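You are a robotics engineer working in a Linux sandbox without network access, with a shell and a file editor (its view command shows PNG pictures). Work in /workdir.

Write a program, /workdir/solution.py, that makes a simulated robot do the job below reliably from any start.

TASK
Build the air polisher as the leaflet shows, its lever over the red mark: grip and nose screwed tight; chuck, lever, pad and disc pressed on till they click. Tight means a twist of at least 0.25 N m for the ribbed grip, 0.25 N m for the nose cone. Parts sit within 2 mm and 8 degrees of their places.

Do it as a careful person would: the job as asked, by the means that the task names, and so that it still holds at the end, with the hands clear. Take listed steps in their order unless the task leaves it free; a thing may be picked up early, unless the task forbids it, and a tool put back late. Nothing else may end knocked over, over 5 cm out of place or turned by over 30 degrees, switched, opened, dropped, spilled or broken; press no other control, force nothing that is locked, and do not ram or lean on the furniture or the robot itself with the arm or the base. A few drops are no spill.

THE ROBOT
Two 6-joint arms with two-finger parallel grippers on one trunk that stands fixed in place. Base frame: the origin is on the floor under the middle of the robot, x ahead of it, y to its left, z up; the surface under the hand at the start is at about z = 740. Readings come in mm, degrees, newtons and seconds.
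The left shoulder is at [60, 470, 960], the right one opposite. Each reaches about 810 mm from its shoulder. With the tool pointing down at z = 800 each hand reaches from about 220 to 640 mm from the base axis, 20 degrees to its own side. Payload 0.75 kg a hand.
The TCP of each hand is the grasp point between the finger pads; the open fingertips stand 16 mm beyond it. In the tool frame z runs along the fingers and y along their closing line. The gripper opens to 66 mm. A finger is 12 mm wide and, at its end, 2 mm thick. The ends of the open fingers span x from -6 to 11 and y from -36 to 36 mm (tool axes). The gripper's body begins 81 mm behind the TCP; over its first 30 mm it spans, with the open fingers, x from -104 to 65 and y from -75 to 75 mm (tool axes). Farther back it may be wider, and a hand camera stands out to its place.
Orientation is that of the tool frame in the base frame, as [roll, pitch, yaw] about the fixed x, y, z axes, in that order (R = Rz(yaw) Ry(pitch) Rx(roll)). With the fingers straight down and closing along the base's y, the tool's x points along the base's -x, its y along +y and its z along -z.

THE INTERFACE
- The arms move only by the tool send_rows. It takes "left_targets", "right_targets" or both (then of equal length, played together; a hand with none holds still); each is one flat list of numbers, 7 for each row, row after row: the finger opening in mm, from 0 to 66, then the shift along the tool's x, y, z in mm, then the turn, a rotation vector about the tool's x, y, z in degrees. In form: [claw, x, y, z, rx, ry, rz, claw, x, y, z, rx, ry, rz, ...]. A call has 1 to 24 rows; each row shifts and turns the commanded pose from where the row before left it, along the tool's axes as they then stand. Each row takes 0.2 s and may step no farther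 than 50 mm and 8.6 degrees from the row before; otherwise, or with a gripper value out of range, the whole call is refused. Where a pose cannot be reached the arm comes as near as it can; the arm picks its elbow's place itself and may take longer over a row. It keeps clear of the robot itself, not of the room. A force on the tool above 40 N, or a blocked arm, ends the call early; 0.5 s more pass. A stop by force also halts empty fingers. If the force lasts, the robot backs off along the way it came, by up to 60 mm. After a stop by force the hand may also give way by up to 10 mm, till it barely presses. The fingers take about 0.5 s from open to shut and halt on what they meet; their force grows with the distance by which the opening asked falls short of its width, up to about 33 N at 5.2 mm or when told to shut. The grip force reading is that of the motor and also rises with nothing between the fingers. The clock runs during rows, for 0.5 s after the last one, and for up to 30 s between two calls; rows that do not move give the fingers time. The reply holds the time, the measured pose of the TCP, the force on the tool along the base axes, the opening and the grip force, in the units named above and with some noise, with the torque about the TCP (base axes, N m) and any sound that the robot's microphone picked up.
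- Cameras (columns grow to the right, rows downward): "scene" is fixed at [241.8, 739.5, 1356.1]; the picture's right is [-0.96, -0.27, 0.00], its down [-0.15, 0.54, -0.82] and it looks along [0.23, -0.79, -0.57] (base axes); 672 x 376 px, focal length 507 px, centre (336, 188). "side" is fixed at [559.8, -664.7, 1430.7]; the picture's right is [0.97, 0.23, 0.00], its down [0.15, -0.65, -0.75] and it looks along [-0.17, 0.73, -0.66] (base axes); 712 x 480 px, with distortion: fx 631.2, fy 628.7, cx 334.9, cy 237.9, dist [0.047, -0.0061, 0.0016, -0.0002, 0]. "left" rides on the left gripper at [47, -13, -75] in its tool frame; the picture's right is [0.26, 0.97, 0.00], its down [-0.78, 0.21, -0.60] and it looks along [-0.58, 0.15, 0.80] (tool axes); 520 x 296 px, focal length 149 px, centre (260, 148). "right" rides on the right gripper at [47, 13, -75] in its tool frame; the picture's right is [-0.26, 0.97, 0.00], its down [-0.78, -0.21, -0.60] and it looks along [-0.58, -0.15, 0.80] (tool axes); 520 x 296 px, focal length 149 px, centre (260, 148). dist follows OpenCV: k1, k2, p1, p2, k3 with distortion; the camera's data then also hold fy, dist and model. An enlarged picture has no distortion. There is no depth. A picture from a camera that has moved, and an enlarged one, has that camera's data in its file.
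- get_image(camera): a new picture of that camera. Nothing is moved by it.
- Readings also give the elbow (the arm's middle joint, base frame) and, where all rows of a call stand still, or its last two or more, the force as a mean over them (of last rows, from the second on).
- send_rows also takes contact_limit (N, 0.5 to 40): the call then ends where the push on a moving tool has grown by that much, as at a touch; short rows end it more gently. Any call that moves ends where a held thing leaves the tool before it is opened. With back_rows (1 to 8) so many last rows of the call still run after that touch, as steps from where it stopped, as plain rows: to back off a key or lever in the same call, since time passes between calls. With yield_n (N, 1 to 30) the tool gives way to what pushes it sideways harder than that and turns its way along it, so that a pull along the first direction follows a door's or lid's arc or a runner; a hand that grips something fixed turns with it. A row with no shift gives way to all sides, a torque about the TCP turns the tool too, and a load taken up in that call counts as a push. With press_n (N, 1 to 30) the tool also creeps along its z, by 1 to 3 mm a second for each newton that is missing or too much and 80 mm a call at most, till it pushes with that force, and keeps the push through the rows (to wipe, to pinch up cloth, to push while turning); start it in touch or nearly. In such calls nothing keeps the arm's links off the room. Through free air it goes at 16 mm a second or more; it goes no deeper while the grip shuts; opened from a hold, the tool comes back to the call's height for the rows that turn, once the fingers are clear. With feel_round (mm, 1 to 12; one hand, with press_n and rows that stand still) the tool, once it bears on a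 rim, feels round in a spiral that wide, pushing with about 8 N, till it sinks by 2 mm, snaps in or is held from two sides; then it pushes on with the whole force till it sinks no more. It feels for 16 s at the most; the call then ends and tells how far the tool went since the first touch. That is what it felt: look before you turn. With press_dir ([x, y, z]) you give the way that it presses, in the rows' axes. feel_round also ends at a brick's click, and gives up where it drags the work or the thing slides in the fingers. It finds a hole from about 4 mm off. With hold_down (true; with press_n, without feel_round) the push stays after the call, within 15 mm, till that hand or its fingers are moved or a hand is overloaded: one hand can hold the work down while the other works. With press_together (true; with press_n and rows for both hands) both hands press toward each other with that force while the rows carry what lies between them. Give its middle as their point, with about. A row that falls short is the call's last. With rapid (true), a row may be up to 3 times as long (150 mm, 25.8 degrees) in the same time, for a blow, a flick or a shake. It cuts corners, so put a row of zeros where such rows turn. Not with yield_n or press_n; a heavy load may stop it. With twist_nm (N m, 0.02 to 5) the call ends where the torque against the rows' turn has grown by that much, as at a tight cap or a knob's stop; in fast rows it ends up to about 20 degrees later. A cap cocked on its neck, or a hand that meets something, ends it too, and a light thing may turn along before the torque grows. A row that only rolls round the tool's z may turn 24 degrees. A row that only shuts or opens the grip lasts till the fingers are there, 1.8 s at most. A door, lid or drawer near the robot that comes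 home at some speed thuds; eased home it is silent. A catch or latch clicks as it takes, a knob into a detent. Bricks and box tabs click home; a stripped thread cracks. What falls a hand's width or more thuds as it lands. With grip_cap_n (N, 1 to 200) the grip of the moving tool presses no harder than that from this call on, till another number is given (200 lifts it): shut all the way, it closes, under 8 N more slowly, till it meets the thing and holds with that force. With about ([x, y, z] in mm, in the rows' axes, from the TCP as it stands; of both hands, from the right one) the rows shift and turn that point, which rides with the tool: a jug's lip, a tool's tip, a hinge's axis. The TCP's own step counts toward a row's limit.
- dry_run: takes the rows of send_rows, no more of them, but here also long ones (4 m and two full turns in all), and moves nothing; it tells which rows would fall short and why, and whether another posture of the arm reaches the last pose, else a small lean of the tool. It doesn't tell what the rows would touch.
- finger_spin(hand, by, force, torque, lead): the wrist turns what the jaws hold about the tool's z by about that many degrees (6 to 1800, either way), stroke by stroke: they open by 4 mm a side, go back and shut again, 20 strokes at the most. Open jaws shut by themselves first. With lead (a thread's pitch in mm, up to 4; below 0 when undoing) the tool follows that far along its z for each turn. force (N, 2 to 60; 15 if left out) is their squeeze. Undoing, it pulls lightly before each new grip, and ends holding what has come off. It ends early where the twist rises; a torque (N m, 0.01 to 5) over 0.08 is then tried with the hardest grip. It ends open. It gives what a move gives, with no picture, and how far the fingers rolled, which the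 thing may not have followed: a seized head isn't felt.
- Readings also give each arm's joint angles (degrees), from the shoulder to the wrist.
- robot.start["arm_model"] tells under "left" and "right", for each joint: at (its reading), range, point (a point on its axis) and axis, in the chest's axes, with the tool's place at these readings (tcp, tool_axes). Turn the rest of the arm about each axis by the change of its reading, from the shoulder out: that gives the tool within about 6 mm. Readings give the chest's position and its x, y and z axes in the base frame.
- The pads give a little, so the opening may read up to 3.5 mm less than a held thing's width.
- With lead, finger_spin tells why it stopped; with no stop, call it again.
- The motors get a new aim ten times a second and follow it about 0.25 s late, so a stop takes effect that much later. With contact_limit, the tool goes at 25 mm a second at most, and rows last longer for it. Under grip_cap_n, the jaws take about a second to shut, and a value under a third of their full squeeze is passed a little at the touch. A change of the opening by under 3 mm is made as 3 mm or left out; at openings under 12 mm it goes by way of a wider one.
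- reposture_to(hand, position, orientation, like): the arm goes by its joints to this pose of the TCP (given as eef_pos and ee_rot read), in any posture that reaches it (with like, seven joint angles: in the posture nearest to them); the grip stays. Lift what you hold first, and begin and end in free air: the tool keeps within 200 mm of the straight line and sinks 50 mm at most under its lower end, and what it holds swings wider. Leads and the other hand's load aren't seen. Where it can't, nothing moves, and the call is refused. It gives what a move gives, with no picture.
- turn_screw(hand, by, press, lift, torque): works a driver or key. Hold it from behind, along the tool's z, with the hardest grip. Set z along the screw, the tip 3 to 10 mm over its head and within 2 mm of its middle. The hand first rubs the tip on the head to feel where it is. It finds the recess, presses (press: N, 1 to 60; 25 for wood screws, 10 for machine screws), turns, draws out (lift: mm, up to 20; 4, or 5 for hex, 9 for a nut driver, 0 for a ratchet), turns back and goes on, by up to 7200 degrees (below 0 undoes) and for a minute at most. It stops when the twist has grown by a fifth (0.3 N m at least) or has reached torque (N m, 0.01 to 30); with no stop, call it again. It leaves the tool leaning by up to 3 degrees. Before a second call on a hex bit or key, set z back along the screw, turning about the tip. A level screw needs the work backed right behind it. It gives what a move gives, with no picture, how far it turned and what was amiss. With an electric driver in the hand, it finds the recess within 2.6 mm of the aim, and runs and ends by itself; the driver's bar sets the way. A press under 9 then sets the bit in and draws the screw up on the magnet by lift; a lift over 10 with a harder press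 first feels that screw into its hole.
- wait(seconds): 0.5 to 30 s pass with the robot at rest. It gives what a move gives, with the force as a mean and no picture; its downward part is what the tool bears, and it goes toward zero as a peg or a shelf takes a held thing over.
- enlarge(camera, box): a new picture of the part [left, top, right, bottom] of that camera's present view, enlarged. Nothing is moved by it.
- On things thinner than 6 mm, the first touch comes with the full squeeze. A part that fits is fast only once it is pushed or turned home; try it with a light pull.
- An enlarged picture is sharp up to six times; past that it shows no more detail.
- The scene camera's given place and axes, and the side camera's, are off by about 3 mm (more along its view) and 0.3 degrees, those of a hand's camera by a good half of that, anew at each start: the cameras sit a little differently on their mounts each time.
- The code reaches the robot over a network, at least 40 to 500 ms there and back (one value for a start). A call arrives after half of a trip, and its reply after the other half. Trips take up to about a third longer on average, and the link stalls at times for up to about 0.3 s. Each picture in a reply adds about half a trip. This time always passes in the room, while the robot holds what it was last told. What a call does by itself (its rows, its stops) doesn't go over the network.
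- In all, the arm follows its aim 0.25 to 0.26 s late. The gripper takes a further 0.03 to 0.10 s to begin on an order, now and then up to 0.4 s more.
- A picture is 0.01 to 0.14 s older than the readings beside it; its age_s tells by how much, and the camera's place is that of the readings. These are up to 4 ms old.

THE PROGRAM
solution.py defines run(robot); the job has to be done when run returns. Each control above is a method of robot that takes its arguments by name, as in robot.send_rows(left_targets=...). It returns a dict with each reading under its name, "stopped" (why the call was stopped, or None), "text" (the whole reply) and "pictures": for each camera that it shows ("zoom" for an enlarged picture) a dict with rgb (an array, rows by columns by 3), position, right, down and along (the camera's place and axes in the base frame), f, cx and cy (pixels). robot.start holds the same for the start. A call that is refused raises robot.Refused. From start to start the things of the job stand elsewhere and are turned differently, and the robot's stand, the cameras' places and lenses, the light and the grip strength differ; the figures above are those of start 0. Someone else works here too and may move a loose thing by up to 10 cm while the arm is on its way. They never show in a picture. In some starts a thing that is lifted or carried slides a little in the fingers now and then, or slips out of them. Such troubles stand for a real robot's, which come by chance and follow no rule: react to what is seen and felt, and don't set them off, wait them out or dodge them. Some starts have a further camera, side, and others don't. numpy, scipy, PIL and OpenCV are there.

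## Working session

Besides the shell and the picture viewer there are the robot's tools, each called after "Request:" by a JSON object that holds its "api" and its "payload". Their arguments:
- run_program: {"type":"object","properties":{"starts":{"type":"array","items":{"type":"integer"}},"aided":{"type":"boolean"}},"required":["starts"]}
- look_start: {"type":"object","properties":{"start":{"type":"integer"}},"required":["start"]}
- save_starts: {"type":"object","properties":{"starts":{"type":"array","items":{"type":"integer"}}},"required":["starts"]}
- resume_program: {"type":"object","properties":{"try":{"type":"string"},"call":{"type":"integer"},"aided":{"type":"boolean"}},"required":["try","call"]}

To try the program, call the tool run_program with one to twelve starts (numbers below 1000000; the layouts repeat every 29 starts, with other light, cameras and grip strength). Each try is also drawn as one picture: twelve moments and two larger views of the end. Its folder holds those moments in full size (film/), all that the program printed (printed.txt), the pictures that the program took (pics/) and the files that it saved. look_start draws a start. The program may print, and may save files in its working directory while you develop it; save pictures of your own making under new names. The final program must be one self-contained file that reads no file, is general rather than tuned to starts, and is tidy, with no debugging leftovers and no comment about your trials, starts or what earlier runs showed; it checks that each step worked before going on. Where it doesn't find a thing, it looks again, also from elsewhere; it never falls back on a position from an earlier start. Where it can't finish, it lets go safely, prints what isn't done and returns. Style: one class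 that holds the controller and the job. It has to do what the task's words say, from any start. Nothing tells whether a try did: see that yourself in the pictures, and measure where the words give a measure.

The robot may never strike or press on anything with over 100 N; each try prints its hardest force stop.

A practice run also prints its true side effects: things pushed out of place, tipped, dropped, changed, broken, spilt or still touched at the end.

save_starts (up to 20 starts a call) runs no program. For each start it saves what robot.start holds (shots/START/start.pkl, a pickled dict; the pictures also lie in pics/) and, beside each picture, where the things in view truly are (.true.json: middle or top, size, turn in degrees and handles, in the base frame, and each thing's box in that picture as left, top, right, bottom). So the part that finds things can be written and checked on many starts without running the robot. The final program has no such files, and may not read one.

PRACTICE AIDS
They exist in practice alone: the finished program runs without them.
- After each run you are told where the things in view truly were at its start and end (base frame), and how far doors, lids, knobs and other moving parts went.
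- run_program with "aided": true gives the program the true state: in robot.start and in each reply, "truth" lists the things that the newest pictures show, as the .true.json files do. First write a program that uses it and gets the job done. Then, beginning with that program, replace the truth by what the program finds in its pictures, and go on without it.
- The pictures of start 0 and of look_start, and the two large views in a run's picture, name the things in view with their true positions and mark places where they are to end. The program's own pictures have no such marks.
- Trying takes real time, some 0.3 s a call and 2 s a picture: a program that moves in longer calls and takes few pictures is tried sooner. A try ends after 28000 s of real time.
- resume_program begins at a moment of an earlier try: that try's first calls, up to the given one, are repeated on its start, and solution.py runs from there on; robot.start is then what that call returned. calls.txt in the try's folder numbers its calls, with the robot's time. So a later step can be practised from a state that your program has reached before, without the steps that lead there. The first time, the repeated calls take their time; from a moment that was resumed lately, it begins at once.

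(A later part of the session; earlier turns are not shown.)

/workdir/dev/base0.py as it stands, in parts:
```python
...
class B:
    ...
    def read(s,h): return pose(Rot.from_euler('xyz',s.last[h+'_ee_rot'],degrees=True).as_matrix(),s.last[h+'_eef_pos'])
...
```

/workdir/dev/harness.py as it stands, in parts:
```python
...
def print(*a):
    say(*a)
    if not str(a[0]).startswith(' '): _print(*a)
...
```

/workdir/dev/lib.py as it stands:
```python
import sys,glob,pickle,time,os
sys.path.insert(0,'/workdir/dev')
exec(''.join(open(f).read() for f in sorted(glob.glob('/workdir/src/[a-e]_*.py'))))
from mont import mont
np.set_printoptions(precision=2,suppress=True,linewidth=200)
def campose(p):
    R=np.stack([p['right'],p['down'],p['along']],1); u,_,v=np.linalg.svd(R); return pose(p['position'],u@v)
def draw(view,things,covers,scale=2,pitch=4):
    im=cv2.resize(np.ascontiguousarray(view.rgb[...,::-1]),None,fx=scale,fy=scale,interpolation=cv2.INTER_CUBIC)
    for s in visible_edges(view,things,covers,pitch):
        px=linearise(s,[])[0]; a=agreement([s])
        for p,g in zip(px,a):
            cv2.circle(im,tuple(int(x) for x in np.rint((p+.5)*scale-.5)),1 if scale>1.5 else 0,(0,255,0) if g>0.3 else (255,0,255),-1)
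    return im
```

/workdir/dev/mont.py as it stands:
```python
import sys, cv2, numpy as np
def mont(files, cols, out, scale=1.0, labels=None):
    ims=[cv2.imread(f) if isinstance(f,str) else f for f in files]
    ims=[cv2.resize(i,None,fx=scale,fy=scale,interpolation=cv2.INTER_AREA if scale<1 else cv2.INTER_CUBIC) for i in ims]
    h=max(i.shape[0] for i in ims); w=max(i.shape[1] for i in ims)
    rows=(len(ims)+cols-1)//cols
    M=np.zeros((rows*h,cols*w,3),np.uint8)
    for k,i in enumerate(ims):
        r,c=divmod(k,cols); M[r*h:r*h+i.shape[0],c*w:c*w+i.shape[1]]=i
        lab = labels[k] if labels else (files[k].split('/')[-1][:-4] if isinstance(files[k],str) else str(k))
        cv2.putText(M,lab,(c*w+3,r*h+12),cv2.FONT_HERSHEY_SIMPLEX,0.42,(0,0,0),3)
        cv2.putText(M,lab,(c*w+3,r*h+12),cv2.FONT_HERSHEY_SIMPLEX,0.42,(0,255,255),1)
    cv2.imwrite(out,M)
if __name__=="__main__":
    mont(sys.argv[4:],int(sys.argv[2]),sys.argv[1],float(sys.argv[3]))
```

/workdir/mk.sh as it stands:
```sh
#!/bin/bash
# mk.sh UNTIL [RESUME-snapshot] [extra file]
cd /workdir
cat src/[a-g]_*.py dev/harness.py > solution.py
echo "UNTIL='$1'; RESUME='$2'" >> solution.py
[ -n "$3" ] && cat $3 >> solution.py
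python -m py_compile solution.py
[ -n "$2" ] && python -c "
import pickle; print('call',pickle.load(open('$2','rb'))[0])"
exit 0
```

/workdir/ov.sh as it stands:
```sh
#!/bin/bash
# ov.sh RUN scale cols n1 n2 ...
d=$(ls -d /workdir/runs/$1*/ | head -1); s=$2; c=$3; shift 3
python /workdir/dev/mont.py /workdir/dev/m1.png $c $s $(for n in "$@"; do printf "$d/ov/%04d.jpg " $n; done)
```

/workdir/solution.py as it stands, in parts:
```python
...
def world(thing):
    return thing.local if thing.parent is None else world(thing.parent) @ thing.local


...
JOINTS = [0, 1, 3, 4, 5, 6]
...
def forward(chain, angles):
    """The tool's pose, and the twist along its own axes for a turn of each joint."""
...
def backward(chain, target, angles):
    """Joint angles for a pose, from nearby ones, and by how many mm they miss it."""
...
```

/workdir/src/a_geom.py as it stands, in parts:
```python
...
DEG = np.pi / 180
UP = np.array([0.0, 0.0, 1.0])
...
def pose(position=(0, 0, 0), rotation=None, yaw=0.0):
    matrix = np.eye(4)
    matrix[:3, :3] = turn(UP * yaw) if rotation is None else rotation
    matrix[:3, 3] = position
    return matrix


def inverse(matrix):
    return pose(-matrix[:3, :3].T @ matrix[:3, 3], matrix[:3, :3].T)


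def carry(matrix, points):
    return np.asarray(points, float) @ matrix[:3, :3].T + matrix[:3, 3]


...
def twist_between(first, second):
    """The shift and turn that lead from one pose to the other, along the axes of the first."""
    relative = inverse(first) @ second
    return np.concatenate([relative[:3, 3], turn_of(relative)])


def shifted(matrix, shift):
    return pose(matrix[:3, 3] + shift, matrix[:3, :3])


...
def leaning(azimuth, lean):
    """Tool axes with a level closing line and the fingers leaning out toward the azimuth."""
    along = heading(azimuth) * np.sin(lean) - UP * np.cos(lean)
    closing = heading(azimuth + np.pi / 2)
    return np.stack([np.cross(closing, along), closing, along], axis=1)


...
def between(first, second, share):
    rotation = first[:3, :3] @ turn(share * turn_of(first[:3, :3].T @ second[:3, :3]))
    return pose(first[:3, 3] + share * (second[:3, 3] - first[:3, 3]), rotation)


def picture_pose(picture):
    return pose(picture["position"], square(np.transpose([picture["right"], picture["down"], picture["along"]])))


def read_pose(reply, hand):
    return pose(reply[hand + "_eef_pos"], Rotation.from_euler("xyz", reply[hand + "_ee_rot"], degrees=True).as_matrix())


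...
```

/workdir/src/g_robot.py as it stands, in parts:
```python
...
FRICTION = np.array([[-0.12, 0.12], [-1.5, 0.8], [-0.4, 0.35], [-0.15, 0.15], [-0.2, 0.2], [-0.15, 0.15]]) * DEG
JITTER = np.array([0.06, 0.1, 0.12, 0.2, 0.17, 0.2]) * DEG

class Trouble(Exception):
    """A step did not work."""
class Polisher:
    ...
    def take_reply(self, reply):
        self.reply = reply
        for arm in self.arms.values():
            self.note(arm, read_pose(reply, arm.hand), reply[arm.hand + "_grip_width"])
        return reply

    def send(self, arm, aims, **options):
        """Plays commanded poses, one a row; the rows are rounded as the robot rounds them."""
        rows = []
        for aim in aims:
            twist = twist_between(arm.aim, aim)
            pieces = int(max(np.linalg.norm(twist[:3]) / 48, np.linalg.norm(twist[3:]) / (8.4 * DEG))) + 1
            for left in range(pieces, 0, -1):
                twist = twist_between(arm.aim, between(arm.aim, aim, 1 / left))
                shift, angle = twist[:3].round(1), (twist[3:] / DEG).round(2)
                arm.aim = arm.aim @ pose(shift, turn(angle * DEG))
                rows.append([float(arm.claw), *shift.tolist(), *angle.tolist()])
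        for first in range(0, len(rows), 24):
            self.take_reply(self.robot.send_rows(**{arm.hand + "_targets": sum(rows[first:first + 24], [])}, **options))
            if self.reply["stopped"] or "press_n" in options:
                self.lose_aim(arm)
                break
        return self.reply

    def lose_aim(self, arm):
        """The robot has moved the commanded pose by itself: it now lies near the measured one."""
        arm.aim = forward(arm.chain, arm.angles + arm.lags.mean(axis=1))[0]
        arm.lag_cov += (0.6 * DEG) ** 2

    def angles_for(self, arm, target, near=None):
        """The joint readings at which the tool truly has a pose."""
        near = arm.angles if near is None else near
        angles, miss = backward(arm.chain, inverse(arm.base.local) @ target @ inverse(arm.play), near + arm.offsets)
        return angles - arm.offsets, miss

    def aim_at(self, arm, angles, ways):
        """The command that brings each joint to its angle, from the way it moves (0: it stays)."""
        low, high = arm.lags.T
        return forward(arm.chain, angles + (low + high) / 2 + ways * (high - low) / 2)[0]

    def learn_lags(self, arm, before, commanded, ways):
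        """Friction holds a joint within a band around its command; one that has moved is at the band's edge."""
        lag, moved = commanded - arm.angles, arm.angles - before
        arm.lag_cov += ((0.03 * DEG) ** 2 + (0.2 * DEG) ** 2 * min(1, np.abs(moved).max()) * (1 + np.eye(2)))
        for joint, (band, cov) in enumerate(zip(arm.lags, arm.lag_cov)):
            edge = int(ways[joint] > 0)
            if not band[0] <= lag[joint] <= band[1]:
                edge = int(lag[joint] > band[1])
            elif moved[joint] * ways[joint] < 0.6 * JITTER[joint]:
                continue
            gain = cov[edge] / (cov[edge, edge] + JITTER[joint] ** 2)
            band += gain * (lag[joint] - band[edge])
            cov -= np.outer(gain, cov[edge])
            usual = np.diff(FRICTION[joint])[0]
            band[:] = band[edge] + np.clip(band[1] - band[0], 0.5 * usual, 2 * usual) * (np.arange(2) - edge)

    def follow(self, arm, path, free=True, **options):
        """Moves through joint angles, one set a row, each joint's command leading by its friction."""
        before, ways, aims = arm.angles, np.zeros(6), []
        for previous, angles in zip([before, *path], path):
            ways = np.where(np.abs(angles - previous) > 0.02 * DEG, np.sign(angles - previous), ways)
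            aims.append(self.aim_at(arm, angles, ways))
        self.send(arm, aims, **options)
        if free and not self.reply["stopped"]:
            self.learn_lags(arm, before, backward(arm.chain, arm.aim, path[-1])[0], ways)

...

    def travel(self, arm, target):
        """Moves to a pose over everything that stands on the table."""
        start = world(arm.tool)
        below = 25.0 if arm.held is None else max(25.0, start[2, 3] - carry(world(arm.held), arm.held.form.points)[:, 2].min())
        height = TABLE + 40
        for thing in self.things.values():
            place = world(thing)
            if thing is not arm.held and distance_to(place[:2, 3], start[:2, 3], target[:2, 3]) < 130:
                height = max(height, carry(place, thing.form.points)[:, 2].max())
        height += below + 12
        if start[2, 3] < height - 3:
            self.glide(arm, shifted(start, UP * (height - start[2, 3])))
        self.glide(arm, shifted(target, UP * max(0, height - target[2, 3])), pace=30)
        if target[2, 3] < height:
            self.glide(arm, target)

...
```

```bash
cd /workdir; ./ov.sh 012 0.6 2 267 280 313 315; python - <<'E'
import json,glob
for s in range(20):
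    f=glob.glob('shots/%d/pics/*.true.json'%s)
    T={}
    for g in f:
        for t in json.load(open(g))['things']: T.setdefault(t['name'],t)
    print(s,[(k[:6],T[k]['centre'][:2],T[k]['yaw']) for k in ('rotor','ribbed grip') if k in T], [k for k in T if k not in ('tail head','exhaust ring','locating pin','ball bearing','end plate','rotor','motor cylinder','vane','shaft spacer','ribbed grip','nose cone')])
E
```

```text
0 [('rotor', [530.0, 171.0], -92.0), ('ribbed', [480.0, -263.0], -94.0)] []
1 [('rotor', [516.0, 179.0], -81.0), ('ribbed', [589.0, -260.0], -81.0)] []
2 [('rotor', [598.0, 184.0], -93.0), ('ribbed', [573.0, -307.0], -102.0)] []
3 [('rotor', [573.0, 245.0], -66.0), ('ribbed', [492.0, -321.0], -116.0)] []
4 [('rotor', [600.0, 200.0], -77.0), ('ribbed', [642.0, -228.0], -60.0)] []
5 [('rotor', [560.0, 141.0], -117.0), ('ribbed', [579.0, -266.0], -96.0)] []
6 [('rotor', [584.0, 218.0], -82.0), ('ribbed', [615.0, -215.0], -70.0)] []
7 [('rotor', [540.0, 206.0], -67.0), ('ribbed', [600.0, -254.0], -69.0)] []
8 [('rotor', [482.0, 193.0], -64.0), ('ribbed', [639.0, -254.0], -71.0)] []
9 [('rotor', [489.0, 189.0], -92.0), ('ribbed', [550.0, -233.0], -83.0)] []
10 [('rotor', [636.0, 188.0], -91.0), ('ribbed', [412.0, -309.0], -125.0)] []
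11 [('rotor', [493.0, 177.0], -111.0), ('ribbed', [565.0, -290.0], -107.0)] []
12 [('rotor', [477.0, 191.0], -94.0), ('ribbed', [496.0, -276.0], -97.0)] []
13 [('rotor', [514.0, 165.0], -89.0), ('ribbed', [478.0, -282.0], -103.0)] []
14 [('rotor', [507.0, 172.0], -86.0), ('ribbed', [476.0, -258.0], -110.0)] []
15 [('rotor', [621.0, 177.0], -86.0), ('ribbed', [487.0, -278.0], -92.0)] []
16 [('rotor', [581.0, 193.0], -110.0), ('ribbed', [528.0, -252.0], -84.0)] []
17 [('rotor', [484.0, 219.0], -62.0), ('ribbed', [488.0, -299.0], -123.0)] []
18 [('rotor', [608.0, 200.0], -75.0), ('ribbed', [553.0, -291.0], -96.0)] []
19 [('rotor', [512.0, 225.0], -69.0), ('ribbed', [465.0, -302.0], -122.0)] []
```

View /workdir/dev/m1.png

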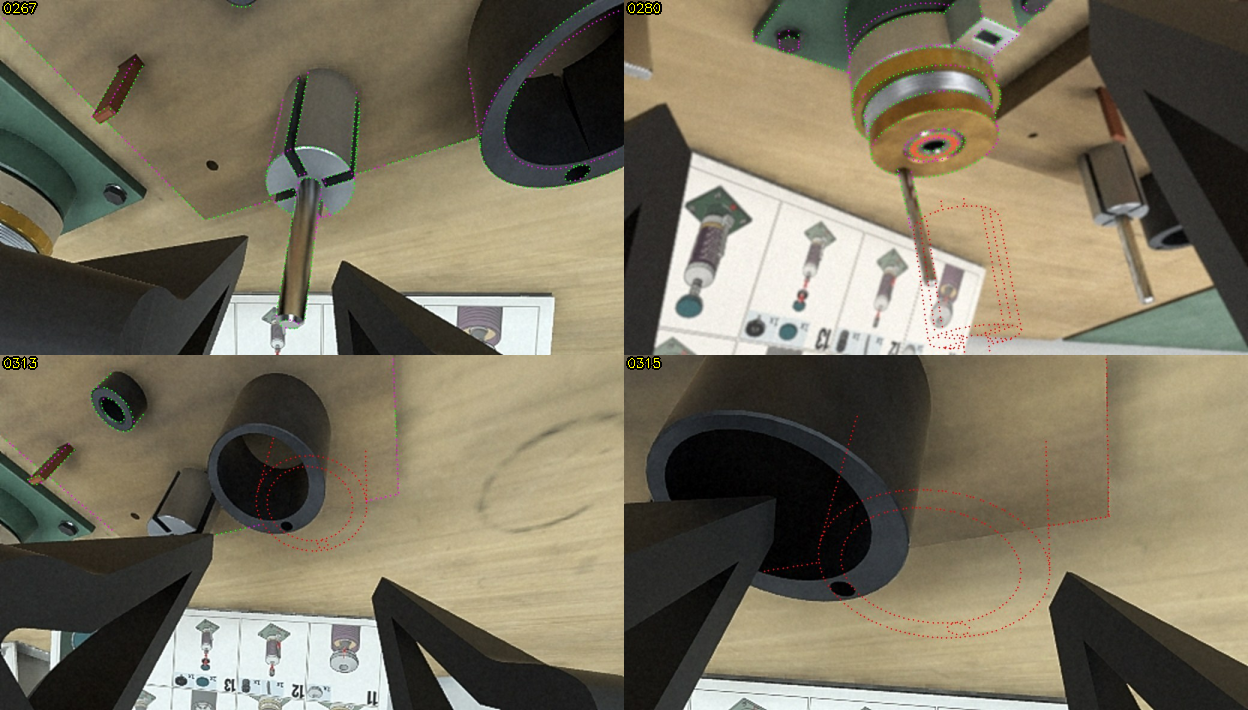

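```bash
cd /workdir; python - <<'E'
import re
s=open('src/g_robot.py').read()
a=s.index("    def lose_aim(self, arm):"); b=s.index("    def travel(self, arm, target):")
new='''    def lose_aim(self, arm):
        """After a stop the commanded pose is the measured one."""
        arm.aim = read_pose(self.reply, arm.hand)
        arm.lag_cov += (0.2 * DEG) ** 2

    def angles_for(self, arm, target, near=None):
        """The joint readings at which the tool truly has a pose."""
        near = arm.angles if near is None else near
        angles, miss = backward(arm.chain, inverse(arm.base.local) @ target @ inverse(arm.play), near + arm.offsets)
        return angles - arm.offsets, miss

    def aim_at(self, arm, angles, ways):
        """The command that brings each joint to its angle, from the way it moves (0: it stays)."""
        low, high = arm.lags.T
        return forward(arm.chain, angles + (low + high) / 2 + ways * (high - low) / 2)[0]

    def learn_lags(self, arm, before, commanded, ways):
        """Friction holds a joint within a band around its command; one that has moved is at the band's edge."""
        lag, moved = commanded - arm.angles, arm.angles - before
        arm.lag_cov += ((0.03 * DEG) ** 2 + (0.2 * DEG) ** 2 * min(1, np.abs(moved).max()) * (1 + np.eye(2)))
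        for joint, (band, cov) in enumerate(zip(arm.lags, arm.lag_cov)):
            edge = int(ways[joint] > 0)
            if not band[0] <= lag[joint] <= band[1]:
                edge = int(lag[joint] > band[1])
            elif moved[joint] * ways[joint] < 0.6 * JITTER[joint]:
                continue
            gain = cov[edge] / (cov[edge, edge] + JITTER[joint] ** 2)
            band += gain * (lag[joint] - band[edge])
            cov -= np.outer(gain, cov[edge])
            usual = np.diff(FRICTION[joint])[0]
            band[:] = band[edge] + np.clip(band[1] - band[0], 0.5 * usual, 2 * usual) * (np.arange(2) - edge)

    def follow(self, arm, path, slack, free=True, **options):
        """Moves through joint angles, one set a row, each joint's command leading by its friction.

        The lead is built up before and let off after, by slack mm a row: long rows shake the joints.
        """
        before, ways, aims = arm.angles, np.zeros(6), []
        for angles, ahead in zip([before, *path], path):
            ways = np.where(np.abs(ahead - angles) * len(path) > 0.03 * DEG, np.sign(ahead - angles), ways)
            aims = aims or ramp(arm.aim, self.aim_at(arm, before, ways), slack)
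            aims.append(self.aim_at(arm, ahead, ways))
        self.send(arm, aims + ramp(aims[-1], self.aim_at(arm, path[-1], 0), slack, hold=1), **options)
        if free and not self.reply["stopped"]:
            self.learn_lags(arm, before, backward(arm.chain, aims[-1], path[-1])[0], ways)

    def trace(self, arm, poses, slack, **options):
        path = [arm.angles]
        for place in poses:
            angles, miss = self.angles_for(arm, place, path[-1])
            if miss > 3:
                raise Trouble(f"a place is out of the {arm.hand} arm's reach")
            path.append(angles)
        self.follow(arm, path[1:], slack, **options)

    def glide(self, arm, target, pace=25.0, slack=8.0, **options):
        """Moves the tool straight to a true pose, easing in and out; pace is in mm a row."""
        start = world(arm.tool)
        twist = twist_between(start, target)
        count = int(1.5 * max(np.linalg.norm(twist[:3]) / pace, np.linalg.norm(twist[3:]) / (6 * DEG))) + 2
        shares = np.arange(1, count + 1) / count
        self.trace(arm, [between(start, target, share * share * (3 - 2 * share)) for share in shares], slack, **options)

    def settle(self, arm, target, point, tolerance, depth=1.5, tries=5):
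        """Corrects till a point that rides with the tool is near its place at the target, sideways and in depth."""
        for attempt in range(tries + 1):
            place = world(arm.tool)
            gap = carry(target, point) - carry(place, point)
            tilt = np.linalg.norm(twist_between(place, target)[3:])
            good = np.hypot(*gap[:2]) < tolerance and abs(gap[2]) < depth and tilt < (0.6 + tolerance) * DEG
            if good or attempt == tries:
                return good
            self.correct(arm, target, point, tolerance, depth)

    def correct(self, arm, target, point, tolerance, depth):
        """One small move, by the fewest joints that will do: every joint that moves adds its jitter."""
        place = world(arm.tool)
        axes, lever = place[:3, :3], place[:3, :3] @ point
        jacobian = forward(arm.chain, arm.angles + arm.offsets)[1]
        spin = axes @ jacobian[3:]
        weights = np.array([1, 1, tolerance / depth, *[tolerance / (0.6 + tolerance) / DEG] * 3])
        slope = np.vstack([axes @ jacobian[:3] + np.cross(spin.T, lever).T, spin]) * weights[:, None]
        gap = np.concatenate([carry(target, point) - carry(place, point), axes @ twist_between(place, target)[3:]]) * weights
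        noise, choices = (slope ** 2).sum(axis=0) * JITTER ** 2, []
        for code in range(1, 64):
            moving = np.array([code >> joint & 1 for joint in range(6)], bool)
            change = np.zeros(6)
            change[moving] = np.linalg.solve(slope[:, moving].T @ slope[:, moving] + 100 * np.eye(moving.sum()), slope[:, moving].T @ gap)
            choices.append((((gap - slope @ change) ** 2).sum() + noise[moving].sum(), code, change))
        change = min(choices)[2]
        self.follow(arm, [arm.angles + change * share for share in (0.5, 0.85, 1)], SLACK)

    def grip(self, arm, claw, **options):
        arm.claw = claw
        self.send(arm, [arm.aim], **options)

    def rest(self, arm):
        """Sets the command so that no joint pushes or creeps."""
        self.send(arm, ramp(arm.aim, self.aim_at(arm, arm.angles, 0), SLACK))

'''
s=s[:a]+new+s[b:]
s=s.replace('JITTER = np.array([0.06, 0.1, 0.12, 0.2, 0.17, 0.2]) * DEG','JITTER = np.array([0.03, 0.08, 0.06, 0.08, 0.07, 0.08]) * DEG\nSLACK = 1.5')
s=s.replace('''self.reply["stopped"] or "press_n" in options:''','''self.reply["stopped"]:''')
open('src/g_robot.py','w').write(s)
s=open('src/a_geom.py').read()
s=s.replace('''def picture_pose(''','''def ramp(first, second, pace, hold=0):
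    """Poses from one to the other, at most pace mm and a third as many degrees apart."""
    twist = twist_between(first, second)
    count = int(max(np.linalg.norm(twist[:3]), 3 * np.linalg.norm(twist[3:]) / DEG) / pace) + 1
    return [first] * hold + [between(first, second, (k + 1) / count) for k in range(count)]


def picture_pose(''')
open('src/a_geom.py','w').write(s)
E
cat > dev/e5.py <<'E'
def AFTER(job):
    global SLACK
    arm=job.arms['left']; rng=np.random.default_rng(1); log=[]
    T=pose((495,0,860),leaning(-47*DEG,30*DEG)); P=carry(inverse(T),(495,0,840))
    job.travel(arm,shifted(T,UP*20))
    for SLACK in (1.0,2.0,4.0,0.7):
        for k in range(4):
            job.glide(arm,shifted(T,UP*15+np.r_[rng.normal(0,3,2),0]))
            job.glide(arm,T,pace=4,slack=SLACK)
            err=lambda: carry(world(arm.tool),P)-carry(T,P)
            out=[err()]
            for j in range(3):
                job.correct(arm,T,P,0.2,2.0); out.append(err())
            job.robot.wait(seconds=2.0); job.take_reply(job.robot.wait(seconds=0.5)); out.append(err())
            p0=carry(world(arm.tool),P); q=arm.angles; ch=np.array([0,.35,0,0,0,0])*DEG
            want=carry(arm.base.local@forward(arm.chain,q+ch+arm.offsets)[0]@arm.play,P)
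            job.follow(arm,[q+ch*s for s in (.25,.5,.75,1)],SLACK)
            out.append(carry(world(arm.tool),P)-want)
            print(str(SLACK),*[' '.join('%5.2f'%x for x in e)+' |' for e in out])
E
./mk.sh survey "" dev/e5.py; sed -i "s#^UNTIL=.*#UNTIL='survey'; RESUME=''#" solution.py; tail -22 solution.py | head -5
```

```text
    print('done', job.done[-1:], 'calls', job.robot.n, 'real', round(time.time() - t0))
AFTER = None; LAGS = True
UNTIL='survey'; RESUME=''
def AFTER(job):
    global SLACK
```

Request:
{"api": "run_program", "payload": {"starts": [0]}}

```text
start 0: the program ran to its end; ended at 495 s after 169 calls; force stops 0; side effects: none; picture: runs/014_start0/film.png
truly, at the start (base frame, mm): tail head middle [341.0, -118.0, 771.0], turned -94.0 degrees; exhaust ring middle [328.0, -257.0, 760.0], turned -94.0 degrees; locating pin middle [533.0, 113.0, 779.0], turned -92.0 degrees; ball bearing middle [381.0, 175.0, 762.0], turned -92.0 degrees; end plate middle [385.0, 249.0, 760.0], turned -92.0 degrees; ball bearing middle [434.0, 174.0, 762.0], turned -92.0 degrees; end plate middle [459.0, 247.0, 760.0], turned -92.0 degrees; motor cylinder middle [535.0, 245.0, 776.0], turned -92.0 degrees; rotor middle [530.0, 171.0, 796.0], turned -92.0 degrees; vane middle [379.0, 117.0, 765.0], turned -92.0 degrees; vane middle [415.0, 116.0, 765.0], turned -92.0 degrees; vane middle [451.0, 115.0, 765.0], turned -92.0 degrees; vane middle [487.0, 114.0, 765.0], turned -92.0 degrees; shaft spacer middle [480.0, 172.0, 764.0], turned -92.0 degrees; ribbed grip middle [480.0, -263.0, 794.0], turned -94.0 degrees; nose cone middle [422.0, -163.0, 771.0], turned -94.0 degrees
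truly, at the end (base frame, mm): tail head middle [341.0, -118.0, 771.0], turned -94.0 degrees; exhaust ring middle [328.0, -257.0, 760.0], turned -94.0 degrees; locating pin middle [533.0, 113.0, 779.0], turned -92.0 degrees; ball bearing middle [381.0, 175.0, 762.0], turned -92.0 degrees; end plate middle [385.0, 249.0, 760.0], turned -92.0 degrees; ball bearing middle [434.0, 174.0, 762.0], turned -92.0 degrees; end plate middle [459.0, 247.0, 760.0], turned -92.0 degrees; motor cylinder middle [535.0, 245.0, 776.0], turned -92.0 degrees; rotor middle [530.0, 171.0, 796.0], turned -92.0 degrees; vane middle [379.0, 117.0, 765.0], turned -92.0 degrees; vane middle [415.0, 116.0, 765.0], turned -92.0 degrees; vane middle [451.0, 115.0, 765.0], turned -92.0 degrees; vane middle [487.0, 114.0, 765.0], turned -92.0 degrees; shaft spacer middle [480.0, 172.0, 764.0], turned -92.0 degrees; ribbed grip middle [480.0, -263.0, 794.0], turned -94.0 degrees; nose cone middle [422.0, -163.0, 771.0], turned -94.0 degrees
1.0  0.43  1.18 -3.06 |  0.32 -0.34 -1.93 | -0.12  0.06 -1.04 | -0.20  0.12 -0.84 |  0.22 -0.10 -0.74 |  0.70 -0.26  2.29 |
1.0 -1.09  0.77 -4.05 |  0.86 -1.30  0.92 |  0.48  0.39  0.59 | -0.31 -0.33  0.89 |  0.01 -0.56  2.00 |  0.53 -0.55  4.21 |
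1.0 -0.23 -1.15  1.40 |  0.26  0.57  1.48 |  0.38  0.44  1.78 |  0.18  0.14  2.18 |  0.30 -0.08  2.69 |  0.79 -0.39  2.80 |
1.0  1.06 -0.32  2.81 | -0.45  0.27 -2.74 | -0.17  0.44 -1.22 | -0.29  0.33  0.80 | -0.18  0.42  0.80 | -0.11  1.02 -1.24 |
2.0  0.03  1.37 -1.74 |  0.33  0.84 -1.13 | -0.12 -0.20  1.91 |  0.52 -0.37  2.02 |  0.23 -0.17  1.83 | -1.07 -0.50  0.58 |
2.0  0.08 -0.55  0.90 |  0.25  0.17 -2.33 |  0.25  0.06 -2.03 |  0.75  0.13 -1.63 |  0.85 -0.07 -1.13 |  0.25  0.13  1.49 |
2.0  0.36 -0.66  0.59 | -0.02 -0.35  0.38 | -0.70  1.49 -3.06 | -0.41  0.10 -0.11 | -0.61  0.30 -0.21 | -0.51  0.66  0.27 |
2.0  0.24  0.20  1.09 | -0.63 -0.60  0.90 | -0.19 -0.27  1.10 |  1.03  0.49  1.40 |  0.72  0.67  1.10 | -0.13  0.46  0.38 |
4.0 -0.43  0.77 -2.14 |  0.46 -0.12  2.01 | -1.14 -0.12 -0.61 |  0.09  0.34  0.09 |  0.31  0.11  0.59 | -0.00  0.19 -0.44 |
4.0  0.83  0.24  0.99 | -0.30 -0.27 -1.23 |  0.93  0.48 -0.82 | -0.36 -0.10 -1.12 |  0.03 -0.39 -0.22 | -0.15 -0.17  1.39 |
4.0 -0.01  0.10  0.29 |  0.19 -0.10  0.69 |  0.02  0.83 -1.03 |  0.07 -1.48  0.00 |  0.06 -1.20 -0.10 | -0.18  0.30 -0.83 |
4.0 -0.22  0.14  0.79 | -0.43  0.03  0.99 | -0.52 -0.79  1.49 |  0.18  0.74 -1.15 |  0.48 -0.19  0.36 |  0.48 -0.42  1.69 |
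0.7 -0.61  1.14 -2.03 |  0.21 -1.11 -0.79 | -0.01  0.10 -1.01 |  0.60  0.26 -0.41 |  0.92 -0.16  0.30 |  1.31 -0.10  2.00 |
0.7  0.32 -0.30 -1.12 | -0.24 -0.36 -1.11 |  0.88 -0.20 -0.72 | -0.57  0.15 -1.13 | -0.43 -0.40 -0.22 |  0.26 -0.49  1.29 |
0.7 -0.01 -0.49 -0.31 | -0.31  0.39 -0.43 |  0.10 -1.16  0.90 | -0.24  0.07  0.68 |  0.27 -0.25  1.88 |  1.20  0.05  1.19 |
0.7 -0.97 -0.36  0.41 |  1.50  0.45  0.91 |  0.39 -0.25  0.92 | -0.67  0.63 -1.61 | -0.05  0.51 -0.80 |  0.05  1.05  0.88 |
done ['survey'] calls 169 real 267
```

```bash
cd /workdir; grep want runs/014_start0/log.txt | sed -n 8,62p | cut -c9-200; head -30 runs/014_start0/calls.txt | tail -8; cat dev/fr4.py | head -40
```

```text
#16 l want [-0.   -0.27  0.    0.42 -0.   -0.  ] miss [ 0.03  0.24 -0.07 -0.12 -0.19 -0.01] lo [-0.07 -1.42 -0.15 -0.11 -0.47 -0.37] hi [ 0.11  0.4   0.5   0.44 -0.13  0.23]
#17 l want [-0.   -0.21  0.   -0.    0.27  0.09] miss [ 0.02  0.07  0.04 -0.08 -0.07  0.25] lo [-0.07 -1.46 -0.15 -0.11 -0.46 -0.45] hi [ 0.11  0.39  0.5   0.44 -0.1   0.11]
#18 l want [ 0.   -0.    0.   -0.   -0.   -0.13] miss [-0.01  0.02 -0.11  0.06  0.18 -0.36] lo [-0.07 -1.46 -0.15 -0.11 -0.46 -0.12] hi [ 0.11  0.39  0.5   0.44 -0.1   0.12]
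#22 l want [ 0.    0.35  0.   -0.   -0.    0.  ] miss [ 0.01 -0.12 -0.17 -0.17  0.13 -0.04] lo [-0.07 -1.43 -0.15 -0.11 -0.46 -0.12] hi [ 0.11  0.46  0.5   0.44 -0.1   0.12]
#23 l want [ 0.23 -0.72 -1.95 -0.1   2.25  0.78] miss [ 0.08  0.67  0.16 -0.14 -0.09  0.26] lo [-0.12 -1.82 -0.28 -0.02 -0.43 -0.13] hi [ 0.04  0.29  0.45  0.48 -0.04  0.12]
#24 l want [-0.29 -0.43  2.38  0.27 -2.7  -0.52] miss [-0.05  0.3   0.09  0.3   0.06 -0.07] lo [-0.08 -1.99 -0.3  -0.09 -0.47 -0.09] hi [ 0.05  0.21  0.38  0.27 -0.06  0.14]
#26 l want [ 0.   -0.33  0.    0.   -0.17 -0.48] miss [-0.04  0.02 -0.1   0.21 -0.33 -0.21] lo [-0.08 -2.   -0.3  -0.11 -0.3   0.01] hi [0.05 0.2  0.38 0.26 0.03 0.19]
#27 l want [-0.   -0.    0.   -0.12  0.46  0.27] miss [ 0.02 -0.06  0.05 -0.36 -0.04  0.44] lo [-0.08 -2.   -0.3   0.06 -0.29 -0.1 ] hi [0.05 0.2  0.38 0.34 0.05 0.12]
#28 l want [-0.   -0.    0.    0.24 -0.   -0.13] miss [ 0.01  0.05 -0.19  0.12  0.25 -0.04] lo [-0.08 -2.   -0.3   0.04 -0.33 -0.09] hi [0.05 0.2  0.38 0.27 0.04 0.13]
#32 l want [ 0.    0.35  0.   -0.   -0.    0.  ] miss [-0.01 -0.3  -0.2   0.01  0.25  0.33] lo [-0.08 -1.93 -0.3   0.04 -0.36 -0.17] hi [0.05 0.41 0.38 0.27 0.02 0.07]
#33 l want [-0.26 -0.84 -0.93 -0.11  1.71 -0.69] miss [-0.01  0.28 -0.11  0.05  0.07 -0.12] lo [-0.08 -2.09 -0.21  0.01 -0.38 -0.11] hi [ 0.05  0.35  0.42  0.26 -0.02  0.11]
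#35 l want [ 0.31  0.6   1.45 -0.28 -2.29  0.56] miss [ 0.04 -0.05 -0.13  0.18  0.03 -0.16] lo [-0.11 -2.08 -0.18 -0.09 -0.39 -0.09] hi [ 0.01  0.38  0.52  0.2  -0.03  0.23]
#36 l want [-0.   -0.    0.   -0.37  0.2   0.21] miss [-0.02 -0.03 -0.06 -0.14  0.18  0.22] lo [-0.11 -2.08 -0.18 -0.03 -0.43 -0.13] hi [ 0.01  0.38  0.52  0.24 -0.14  0.12]
#37 l want [ 0.   -0.    0.    0.22 -0.   -0.11] miss [ 0.02 -0.05  0.06 -0.3  -0.11  0.28] lo [-0.11 -2.08 -0.18  0.02 -0.43 -0.29] hi [ 0.01  0.38  0.52  0.44 -0.14  0.08]
#38 l want [ 0.   -0.    0.    0.23 -0.   -0.18] miss [ 0.02 -0.01 -0.06 -0.17  0.07  0.07] lo [-0.11 -2.08 -0.18  0.05 -0.43 -0.31] hi [ 0.01  0.38  0.52  0.51 -0.14  0.07]
#42 l want [ 0.    0.35  0.   -0.   -0.    0.  ] miss [-0.01 -0.18 -0.12 -0.07  0.05 -0.05] lo [-0.11 -2.01 -0.18  0.05 -0.43 -0.31] hi [ 0.01  0.49  0.52  0.51 -0.14  0.07]
#43 l want [-0.05 -1.61  0.36  0.43  1.22 -0.3 ] miss [ 0.05  0.33 -0.05  0.11 -0.23  0.16] lo [-0.16 -2.23 -0.16  0.02 -0.33 -0.39] hi [-0.01  0.41  0.56  0.46  0.01  0.02]
#45 l want [-0.05  1.29 -0.01 -0.11 -1.33 -0.15] miss [-0.03 -0.16 -0.16 -0.06  0.05 -0.22] lo [-0.13 -2.2  -0.03  0.05 -0.37 -0.29] hi [0.   0.5  0.59 0.47 0.   0.08]
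#47 l want [ 0.    0.41  0.    0.21 -0.    0.  ] miss [-0.04  0.06 -0.    0.23  0.14 -0.2 ] lo [-0.13 -2.21 -0.03  0.   -0.37 -0.29] hi [0.   0.48 0.59 0.35 0.   0.09]
#49 l want [ 0.   -0.24  0.    0.   -0.   -0.16] miss [-0.01  0.01  0.2  -0.06 -0.18  0.11] lo [-0.13 -2.22 -0.03  0.   -0.37 -0.34] hi [0.   0.47 0.59 0.35 0.   0.07]
#51 l want [ 0.   -0.18  0.   -0.   -0.    0.32] miss [-0.02 -0.09  0.17  0.11 -0.09  0.03] lo [-0.13 -2.18 -0.03  0.   -0.37 -0.34] hi [0.   0.49 0.59 0.35 0.   0.06]
#55 l want [ 0.    0.35  0.   -0.   -0.    0.  ] miss [-0.09  0.07  0.04  0.17  0.15 -0.4 ] lo [-0.12 -2.19 -0.03  0.   -0.37 -0.3 ] hi [0.03 0.46 0.59 0.35 0.   0.14]
#56 l want [ 0.06 -1.29 -1.26 -0.51  1.99  0.32] miss [-0.08  0.22 -0.17  0.46  0.1  -0.39] lo [-0.08 -2.31  0.1  -0.31 -0.41 -0.19] hi [ 0.09  0.4   0.68  0.18 -0.07  0.33]
#58 l want [ 0.22  0.84  1.18 -0.58 -2.16  0.6 ] miss [-0.    0.06  0.15 -0.39  0.03  0.57] lo [-0.08 -2.32  0.06 -0.09 -0.43 -0.22] hi [ 0.09  0.37  0.56  0.31 -0.08  0.32]
#59 l want [ 0.   -0.    0.    0.38 -0.29 -0.36] miss [-0.03  0.03 -0.14 -0.21  0.31  0.21] lo [-0.08 -2.32  0.06 -0.05 -0.59 -0.31] hi [ 0.09  0.37  0.56  0.44 -0.15  0.27]
#60 l want [ 0.   -0.17  0.    0.32 -0.   -0.34] miss [ 0.04 -0.21  0.24 -0.12 -0.25  0.32] lo [-0.08 -2.2   0.06 -0.03 -0.58 -0.44] hi [ 0.09  0.42  0.56  0.5  -0.13  0.16]
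#61 l want [ 0.   -0.    0.   -0.   -0.   -0.52] miss [-0.02 -0.02  0.09  0.01 -0.29 -0.2 ] lo [-0.08 -2.2   0.06 -0.03 -0.56 -0.36] hi [ 0.09  0.42  0.56  0.5  -0.09  0.21]
#64 l want [ 0.    0.35  0.   -0.   -0.    0.  ] miss [ 0.   -0.08  0.02  0.42  0.13 -0.15] lo [-0.08 -2.18  0.06 -0.12 -0.56 -0.36] hi [ 0.09  0.47  0.56  0.46 -0.09  0.21]
#65 l want [-0.11 -1.24 -0.99 -0.41  2.28  0.44] miss [ 0.06 -0.01  0.27 -0.14 -0.02  0.07] lo [-0.14 -2.17 -0.16 -0.05 -0.56 -0.38] hi [ 0.07  0.47  0.44  0.5  -0.08  0.17]
#67 l want [ 0.07  1.35  0.2   0.04 -1.79  0.11] miss [-0.   -0.06 -0.01  0.14 -0.09 -0.08] lo [-0.14 -2.16 -0.15 -0.08 -0.49 -0.35] hi [ 0.07  0.51  0.45  0.4  -0.06  0.21]
#68 l want [-0.    0.19  0.   -0.12 -0.   -0.  ] miss [ 0.    0.15 -0.09 -0.12  0.05  0.09] lo [-0.14 -2.19 -0.15 -0.01 -0.49 -0.35] hi [ 0.07  0.44  0.45  0.43 -0.06  0.21]
#69 l want [-0.   -0.    0.    0.11 -0.   -0.  ] miss [ 0.01 -0.01 -0.05 -0.12  0.05  0.01] lo [-0.14 -2.19 -0.15  0.01 -0.49 -0.35] hi [ 0.07  0.44  0.45  0.48 -0.06  0.21]
#70 l want [-0.   -0.    0.    0.   -0.    0.35] miss [ 0.02 -0.02 -0.   -0.3  -0.07  0.24] lo [-0.14 -2.19 -0.15  0.02 -0.49 -0.44] hi [ 0.07  0.44  0.45  0.51 -0.06  0.08]
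#73 l want [ 0.    0.35  0.   -0.   -0.    0.  ] miss [-0.04 -0.13 -0.04  0.09  0.11 -0.2 ] lo [-0.14 -2.15 -0.15  0.02 -0.49 -0.44] hi [ 0.07  0.5   0.45  0.51 -0.06  0.08]
#74 l want [ 0.21 -1.82 -0.17  0.18  1.64 -0.14] miss [-0.07  0.25 -0.21  0.4   0.01 -0.42] lo [-0.09 -2.31  0.02 -0.12 -0.5  -0.14] hi [ 0.14  0.45  0.54  0.29 -0.07  0.18]
#76 l want [-0.14  1.09  0.69 -0.26 -1.82  0.14] miss [ 0.03  0.02 -0.11 -0.1  -0.07  0.4 ] lo [-0.12 -2.32  0.04 -0.05 -0.45 -0.18] hi [ 0.13  0.43  0.62  0.32 -0.05  0.16]
#77 l want [ 0.   -0.    0.   -0.    0.21 -0.4 ] miss [ 0.02  0.02 -0.07 -0.04  0.01 -0.09] lo [-0.12 -2.32  0.04 -0.05 -0.45 -0.14] hi [ 0.13  0.43  0.62  0.32 -0.06  0.18]
#78 l want [ 0.   0.1  0.  -0.1 -0.   0.2] miss [ 0.    0.07  0.2  -0.21  0.13  0.2 ] lo [-0.12 -2.34  0.04  0.06 -0.45 -0.17] hi [ 0.13  0.4   0.62  0.38 -0.06  0.06]
#79 l want [ 0.   -0.23  0.    0.18 -0.32  0.  ] miss [ 0.02 -0.1   0.22 -0.02 -0.17  0.1 ] lo [-0.12 -2.28  0.04  0.07 -0.35 -0.17] hi [ 0.13  0.42  0.62  0.39 -0.01  0.06]
#82 l want [ 0.    0.35  0.   -0.   -0.    0.  ] miss [-0.04 -0.11  0.11  0.15  0.16 -0.16] lo [-0.12 -2.26  0.04  0.07 -0.35 -0.16] hi [ 0.13  0.47  0.62  0.39 -0.01  0.08]
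#83 l want [-0.06 -1.68 -0.45  0.17  1.69 -0.29] miss [ 0.1   0.06  0.04 -0.22  0.15  0.43] lo [-0.21 -2.29  0.01  0.14 -0.39 -0.42] hi [ 0.07  0.46  0.6   0.52 -0.11 -0.02]
#84 l want [-0.08  1.55 -0.07  0.21 -1.72 -0.4 ] miss [-0.07 -0.05 -0.14  0.18  0.23 -0.17] lo [-0.15 -2.28  0.1   0.08 -0.54 -0.33] hi [ 0.1   0.48  0.65  0.43 -0.17  0.02]
#85 l want [ 0.   -0.    0.    0.12 -0.    0.  ] miss [-0.02 -0.04  0.14  0.43 -0.18 -0.15] lo [-0.15 -2.28  0.1   0.03 -0.54 -0.33] hi [ 0.1   0.48  0.65  0.42 -0.17  0.02]
#86 l want [ 0.   -0.    0.   -0.33 -0.    0.  ] miss [-0.01 -0.01 -0.03  0.19  0.03 -0.08] lo [-0.15 -2.28  0.1  -0.05 -0.54 -0.33] hi [ 0.1   0.48  0.65  0.38 -0.17  0.02]
#87 l want [ 0.   -0.    0.   -0.12 -0.    0.  ] miss [ 0.01 -0.03  0.05 -0.48 -0.13  0.28] lo [-0.15 -2.28  0.1  -0.04 -0.54 -0.39] hi [ 0.1   0.48  0.65  0.41 -0.17 -0.02]
#90 l want [ 0.    0.35  0.   -0.   -0.    0.  ] miss [-0.01 -0.16  0.24 -0.02 -0.14 -0.18] lo [-0.15 -2.22  0.1  -0.04 -0.54 -0.39] hi [ 0.1   0.58  0.65  0.41 -0.17 -0.02]
#91 l want [ 0.19 -0.92 -1.71 -0.16  2.5   0.51] miss [ 0.04 -0.02  0.28  0.18 -0.22 -0.34] lo [-0.17 -2.2  -0.12 -0.15 -0.45 -0.3 ] hi [0.07 0.58 0.5  0.35 0.   0.23]
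#92 l want [-0.09  0.93  1.   -0.14 -1.97  0.28] miss [-0.02  0.19 -0.04 -0.02  0.2   0.19] lo [-0.15 -2.25 -0.11 -0.14 -0.6  -0.35] hi [ 0.07  0.47  0.54  0.36 -0.05  0.12]
#93 l want [ 0.   -0.36  0.   -0.   -0.    0.2 ] miss [-0.02 -0.05  0.13  0.05 -0.32  0.11] lo [-0.15 -2.22 -0.11 -0.14 -0.59 -0.38] hi [ 0.07  0.48  0.54  0.36 -0.02  0.07]
#94 l want [ 0.    0.19  0.    0.12 -0.   -0.42] miss [ 0.    0.02 -0.    0.37  0.2  -0.38] lo [-0.15 -2.22 -0.11 -0.22 -0.59 -0.13] hi [ 0.07  0.47  0.54  0.11 -0.02  0.14]
#95 l want [-0.   -0.    0.   -0.35 -0.2   0.09] miss [-0.   -0.02 -0.07 -0.1   0.17 -0.11] lo [-0.15 -2.22 -0.11 -0.17 -0.69 -0.11] hi [ 0.07  0.47  0.54  0.13 -0.06  0.19]
#98 l want [-0.    0.35  0.   -0.   -0.    0.  ] miss [-0.02  0.1  -0.15  0.06  0.2  -0.16] lo [-0.15 -2.25 -0.11 -0.17 -0.69 -0.1 ] hi [ 0.07  0.42  0.54  0.13 -0.06  0.2 ]
#99 l want [ 0.3  -1.7  -0.39 -0.3   1.66  0.82] miss [-0.02 -0.08  0.06 -0.34 -0.05  0.16] lo [-0.14 -2.2  -0.16 -0.16 -0.68 -0.15] hi [ 0.09  0.44  0.51  0.16 -0.03  0.12]
#100 l want [-0.22  1.39  0.46  0.51 -1.79 -0.48] miss [ 0.02 -0.03 -0.12 -0.4   0.08  0.26] lo [-0.16 -2.19 -0.14 -0.05 -0.73 -0.31] hi [ 0.09  0.46  0.6   0.37 -0.05  0.07]
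#101 l want [ 0.    0.16  0.    0.3  -0.   -0.1 ] miss [ 0.    0.05 -0.04  0.14  0.04 -0.05] lo [-0.16 -2.21 -0.14 -0.08 -0.73 -0.29] hi [ 0.09  0.44  0.6   0.31 -0.05  0.08]
23 58.2 s send_rows
24 62.8 s send_rows
25 68.2 s send_rows
26 69.6 s send_rows
27 71.3 s send_rows
28 73.1 s send_rows
29 75.7 s wait
30 76.8 s wait
from lib import *
def rd(r,h): return pose(r[h+'_eef_pos'],Rotation.from_euler('xyz',r[h+'_ee_rot'],degrees=True).as_matrix())
m,log=pickle.load(open(f'../runs/009_start0/log.pkl','rb'))
for h in ('left','right'):
  ch=chain_of({'arm_model':m,'chest position':[0,0,960],'chest axes':np.eye(3)},h)
  g=log[0][1][h]; D={}
  for dp,dr in ((9,9),(1,1),(2,2),(1,2),(2,1)):
    C=forward(ch,log[1][1][h])[0]; q0=log[1][1][h]; out=[]
    for i,(tag,q,r) in enumerate(log[2:]):
      n=int(tag.split('*')[1]); prev=forward(ch,q0)[0]
      for k in range(1,n+1):
          T=forward(ch,q0+(q[h]-q0)*k/n)[0]; t=twist_between(prev,T); prev=T
          C=C@step_of(np.r_[t[:3].round(dp),(t[3:]/DEG).round(dr)*DEG])
      q0=q[h]; T=rd(r,h); out.append(np.r_[(C-T)[:3,3],turn_of(C@inverse(T))/DEG])
    out=np.array(out); print(h,dp,dr,out.std(0))
    if dp==9: print(out[3::4])
st,log=pickle.load(open('../runs/005_start0/log.pkl','rb'))
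for h in ('left','right'):
  M=[]
  for e in log:
    if e[0]=='move': last=e[3]
    elif e[1]==h and e[0]=='pic': M.append((inverse(rd(last,h))@campose(e[2]))[:3,3])
  print(np.mean(M,0),np.std(M,0),(inverse(rd(st,h))@campose(st['pictures'][h]))[:3,3])
print({k:v for k,v in e[2].items() if k!='rgb'} if e[0]!='move' else '')
```

```bash
cd /workdir; cat > dev/e6.py <<'E'
def AFTER(job):
    arm=job.arms['left']; R=job.robot; log=[]
    T=pose((495,0,860),leaning(-47*DEG,30*DEG))
    job.travel(arm,T); R.wait(seconds=30); R.wait(seconds=20)
    def rec(tag,r): log.append((tag,{k:v for k,v in r.items() if k!='pictures'}))
    def rows(tag,*rs): rec(tag,R.send_rows(left_targets=sum([[66.,*map(float,r)] for r in rs],[])))
    Z=[0]*6
    for k in range(5): rec('wait',R.wait(seconds=0.5))
    for k in range(5): rows('zero',Z)
    for k in range(4): rows('zero10',*[Z]*10)
    for k in range(6): rows('z.1',[0,0,.1*(-1)**k,0,0,0])
    for k in range(6): rows('z.1x10',*[[0,0,.1*(-1)**j,0,0,0] for j in range(10)])
    for k in range(6): rows('z.5x2',*[[0,0,.5*(-1)**j,0,0,0] for j in range(2)])
    for k in range(6): rows('z1x2',*[[0,0,1*(-1)**j,0,0,0] for j in range(2)])
    for k in range(6): rows('z1x10',*[[0,0,1*(-1)**j,0,0,0] for j in range(10)])
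    for k in range(4): rec('wait4',R.wait(seconds=4))
    for k in range(12): rows('y.3',[0,.3,0,0,0,0])
    for k in range(12): rows('y-.3',[0,-.3,0,0,0,0])
    for k in range(8): rows('rz.1',[0,0,0,0,0,.1])
    for k in range(8): rows('rz-.1',[0,0,0,0,0,-.1])
    for k in range(4): rows('rz5',[0,0,0,0,0,5],[0,0,0,0,0,-5])
    print(R.dry_run(left_targets=[66.,0,0,0,0,0,0])['text'][:600])
    pickle.dump((arm.chain,log),open('log.pkl','wb'))
E
./mk.sh survey runs/014_start0/snap_survey.pkl dev/e6.py; sed -i "s#RESUME='runs#RESUME='/workdir/runs#" solution.py; grep -n "^UNTIL" solution.py; cat > dev/c2.py <<'E'
from lib import *
ch,log=pickle.load(open(glob.glob('../runs/%s*/log.pkl'%sys.argv[1])[0],'rb')); q=np.array(log[0][1]['left_joint angles'])[JOINTS]*DEG
T0=read_pose(log[0][1],'left'); q0=backward(ch,T0,q)[0]
f=lambda v,p=2:' '.join('%5.*f'%(p,x) for x in v)
for tag,r in log:
    T=read_pose(r,'left'); q=backward(ch,T,q)[0]; t=twist_between(T0,T)
    print('%-7s'%tag,f(t[:3],1),'|',f(t[3:]/DEG),'|',f((q-q0)/DEG),'|',f(np.array(r['left_joint angles'])[JOINTS]-np.array(log[0][1]['left_joint angles'])[JOINTS],1))
E
```

```text
call 11
1226:UNTIL='survey'; RESUME='/workdir/runs/014_start0/snap_survey.pkl'
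```

```bash
cd /workdir; grep -n "^UNTIL" runs/012_start0/solution.py runs/013_start0/solution.py
```

```text
runs/012_start0/solution.py:1217:UNTIL='cylinder'; RESUME='/workdir/runs/011_start0/snap_tail.pkl'
runs/013_start0/solution.py:1217:UNTIL='survey'; RESUME=''
```

Request:
{"api": "resume_program", "payload": {"try": "014_start0", "call": 11}}

```text
start 0: the program ran to its end; ended at 809 s after 409 calls; force stops 0; side effects: dg cylinder is still touched; picture: runs/015_start0/film.png
truly, at the start (base frame, mm): tail head middle [341.0, -118.0, 771.0], turned -94.0 degrees; exhaust ring middle [328.0, -257.0, 760.0], turned -94.0 degrees; locating pin middle [533.0, 113.0, 779.0], turned -92.0 degrees; ball bearing middle [381.0, 175.0, 762.0], turned -92.0 degrees; end plate middle [385.0, 249.0, 760.0], turned -92.0 degrees; ball bearing middle [434.0, 174.0, 762.0], turned -92.0 degrees; end plate middle [459.0, 247.0, 760.0], turned -92.0 degrees; motor cylinder middle [535.0, 245.0, 776.0], turned -92.0 degrees; rotor middle [530.0, 171.0, 796.0], turned -92.0 degrees; vane middle [379.0, 117.0, 765.0], turned -92.0 degrees; vane middle [415.0, 116.0, 765.0], turned -92.0 degrees; vane middle [451.0, 115.0, 765.0], turned -92.0 degrees; vane middle [487.0, 114.0, 765.0], turned -92.0 degrees; shaft spacer middle [480.0, 172.0, 764.0], turned -92.0 degrees; ribbed grip middle [480.0, -263.0, 794.0], turned -94.0 degrees; nose cone middle [422.0, -163.0, 771.0], turned -94.0 degrees
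truly, at the end (base frame, mm): tail head middle [488.0, 0.0, 776.0], turned -90.0 degrees; exhaust ring middle [495.0, 0.0, 791.0], turned -24.0 degrees; locating pin middle [515.0, 0.0, 824.0], turned -89.0 degrees; ball bearing middle [496.0, 0.0, 807.0], turned -118.0 degrees; end plate middle [496.0, 1.0, 807.0], turned -91.0 degrees; ball bearing middle [434.0, 174.0, 762.0], turned -92.0 degrees; end plate middle [459.0, 247.0, 760.0], turned -92.0 degrees; motor cylinder middle [478.0, -2.0, 833.0], turned -118.0 degrees; rotor middle [461.0, -2.0, 851.0], turned -101.0 degrees; vane middle [379.0, 117.0, 765.0], turned -92.0 degrees; vane middle [415.0, 116.0, 765.0], turned -92.0 degrees; vane middle [451.0, 115.0, 765.0], turned -92.0 degrees; vane middle [487.0, 114.0, 765.0], turned -92.0 degrees; shaft spacer middle [480.0, 172.0, 764.0], turned -92.0 degrees; ribbed grip middle [480.0, -263.0, 794.0], turned -93.0 degrees; nose cone middle [422.0, -164.0, 771.0], turned -93.0 degrees
every row is in reach
done ['cylinder'] calls 420 real 883
```

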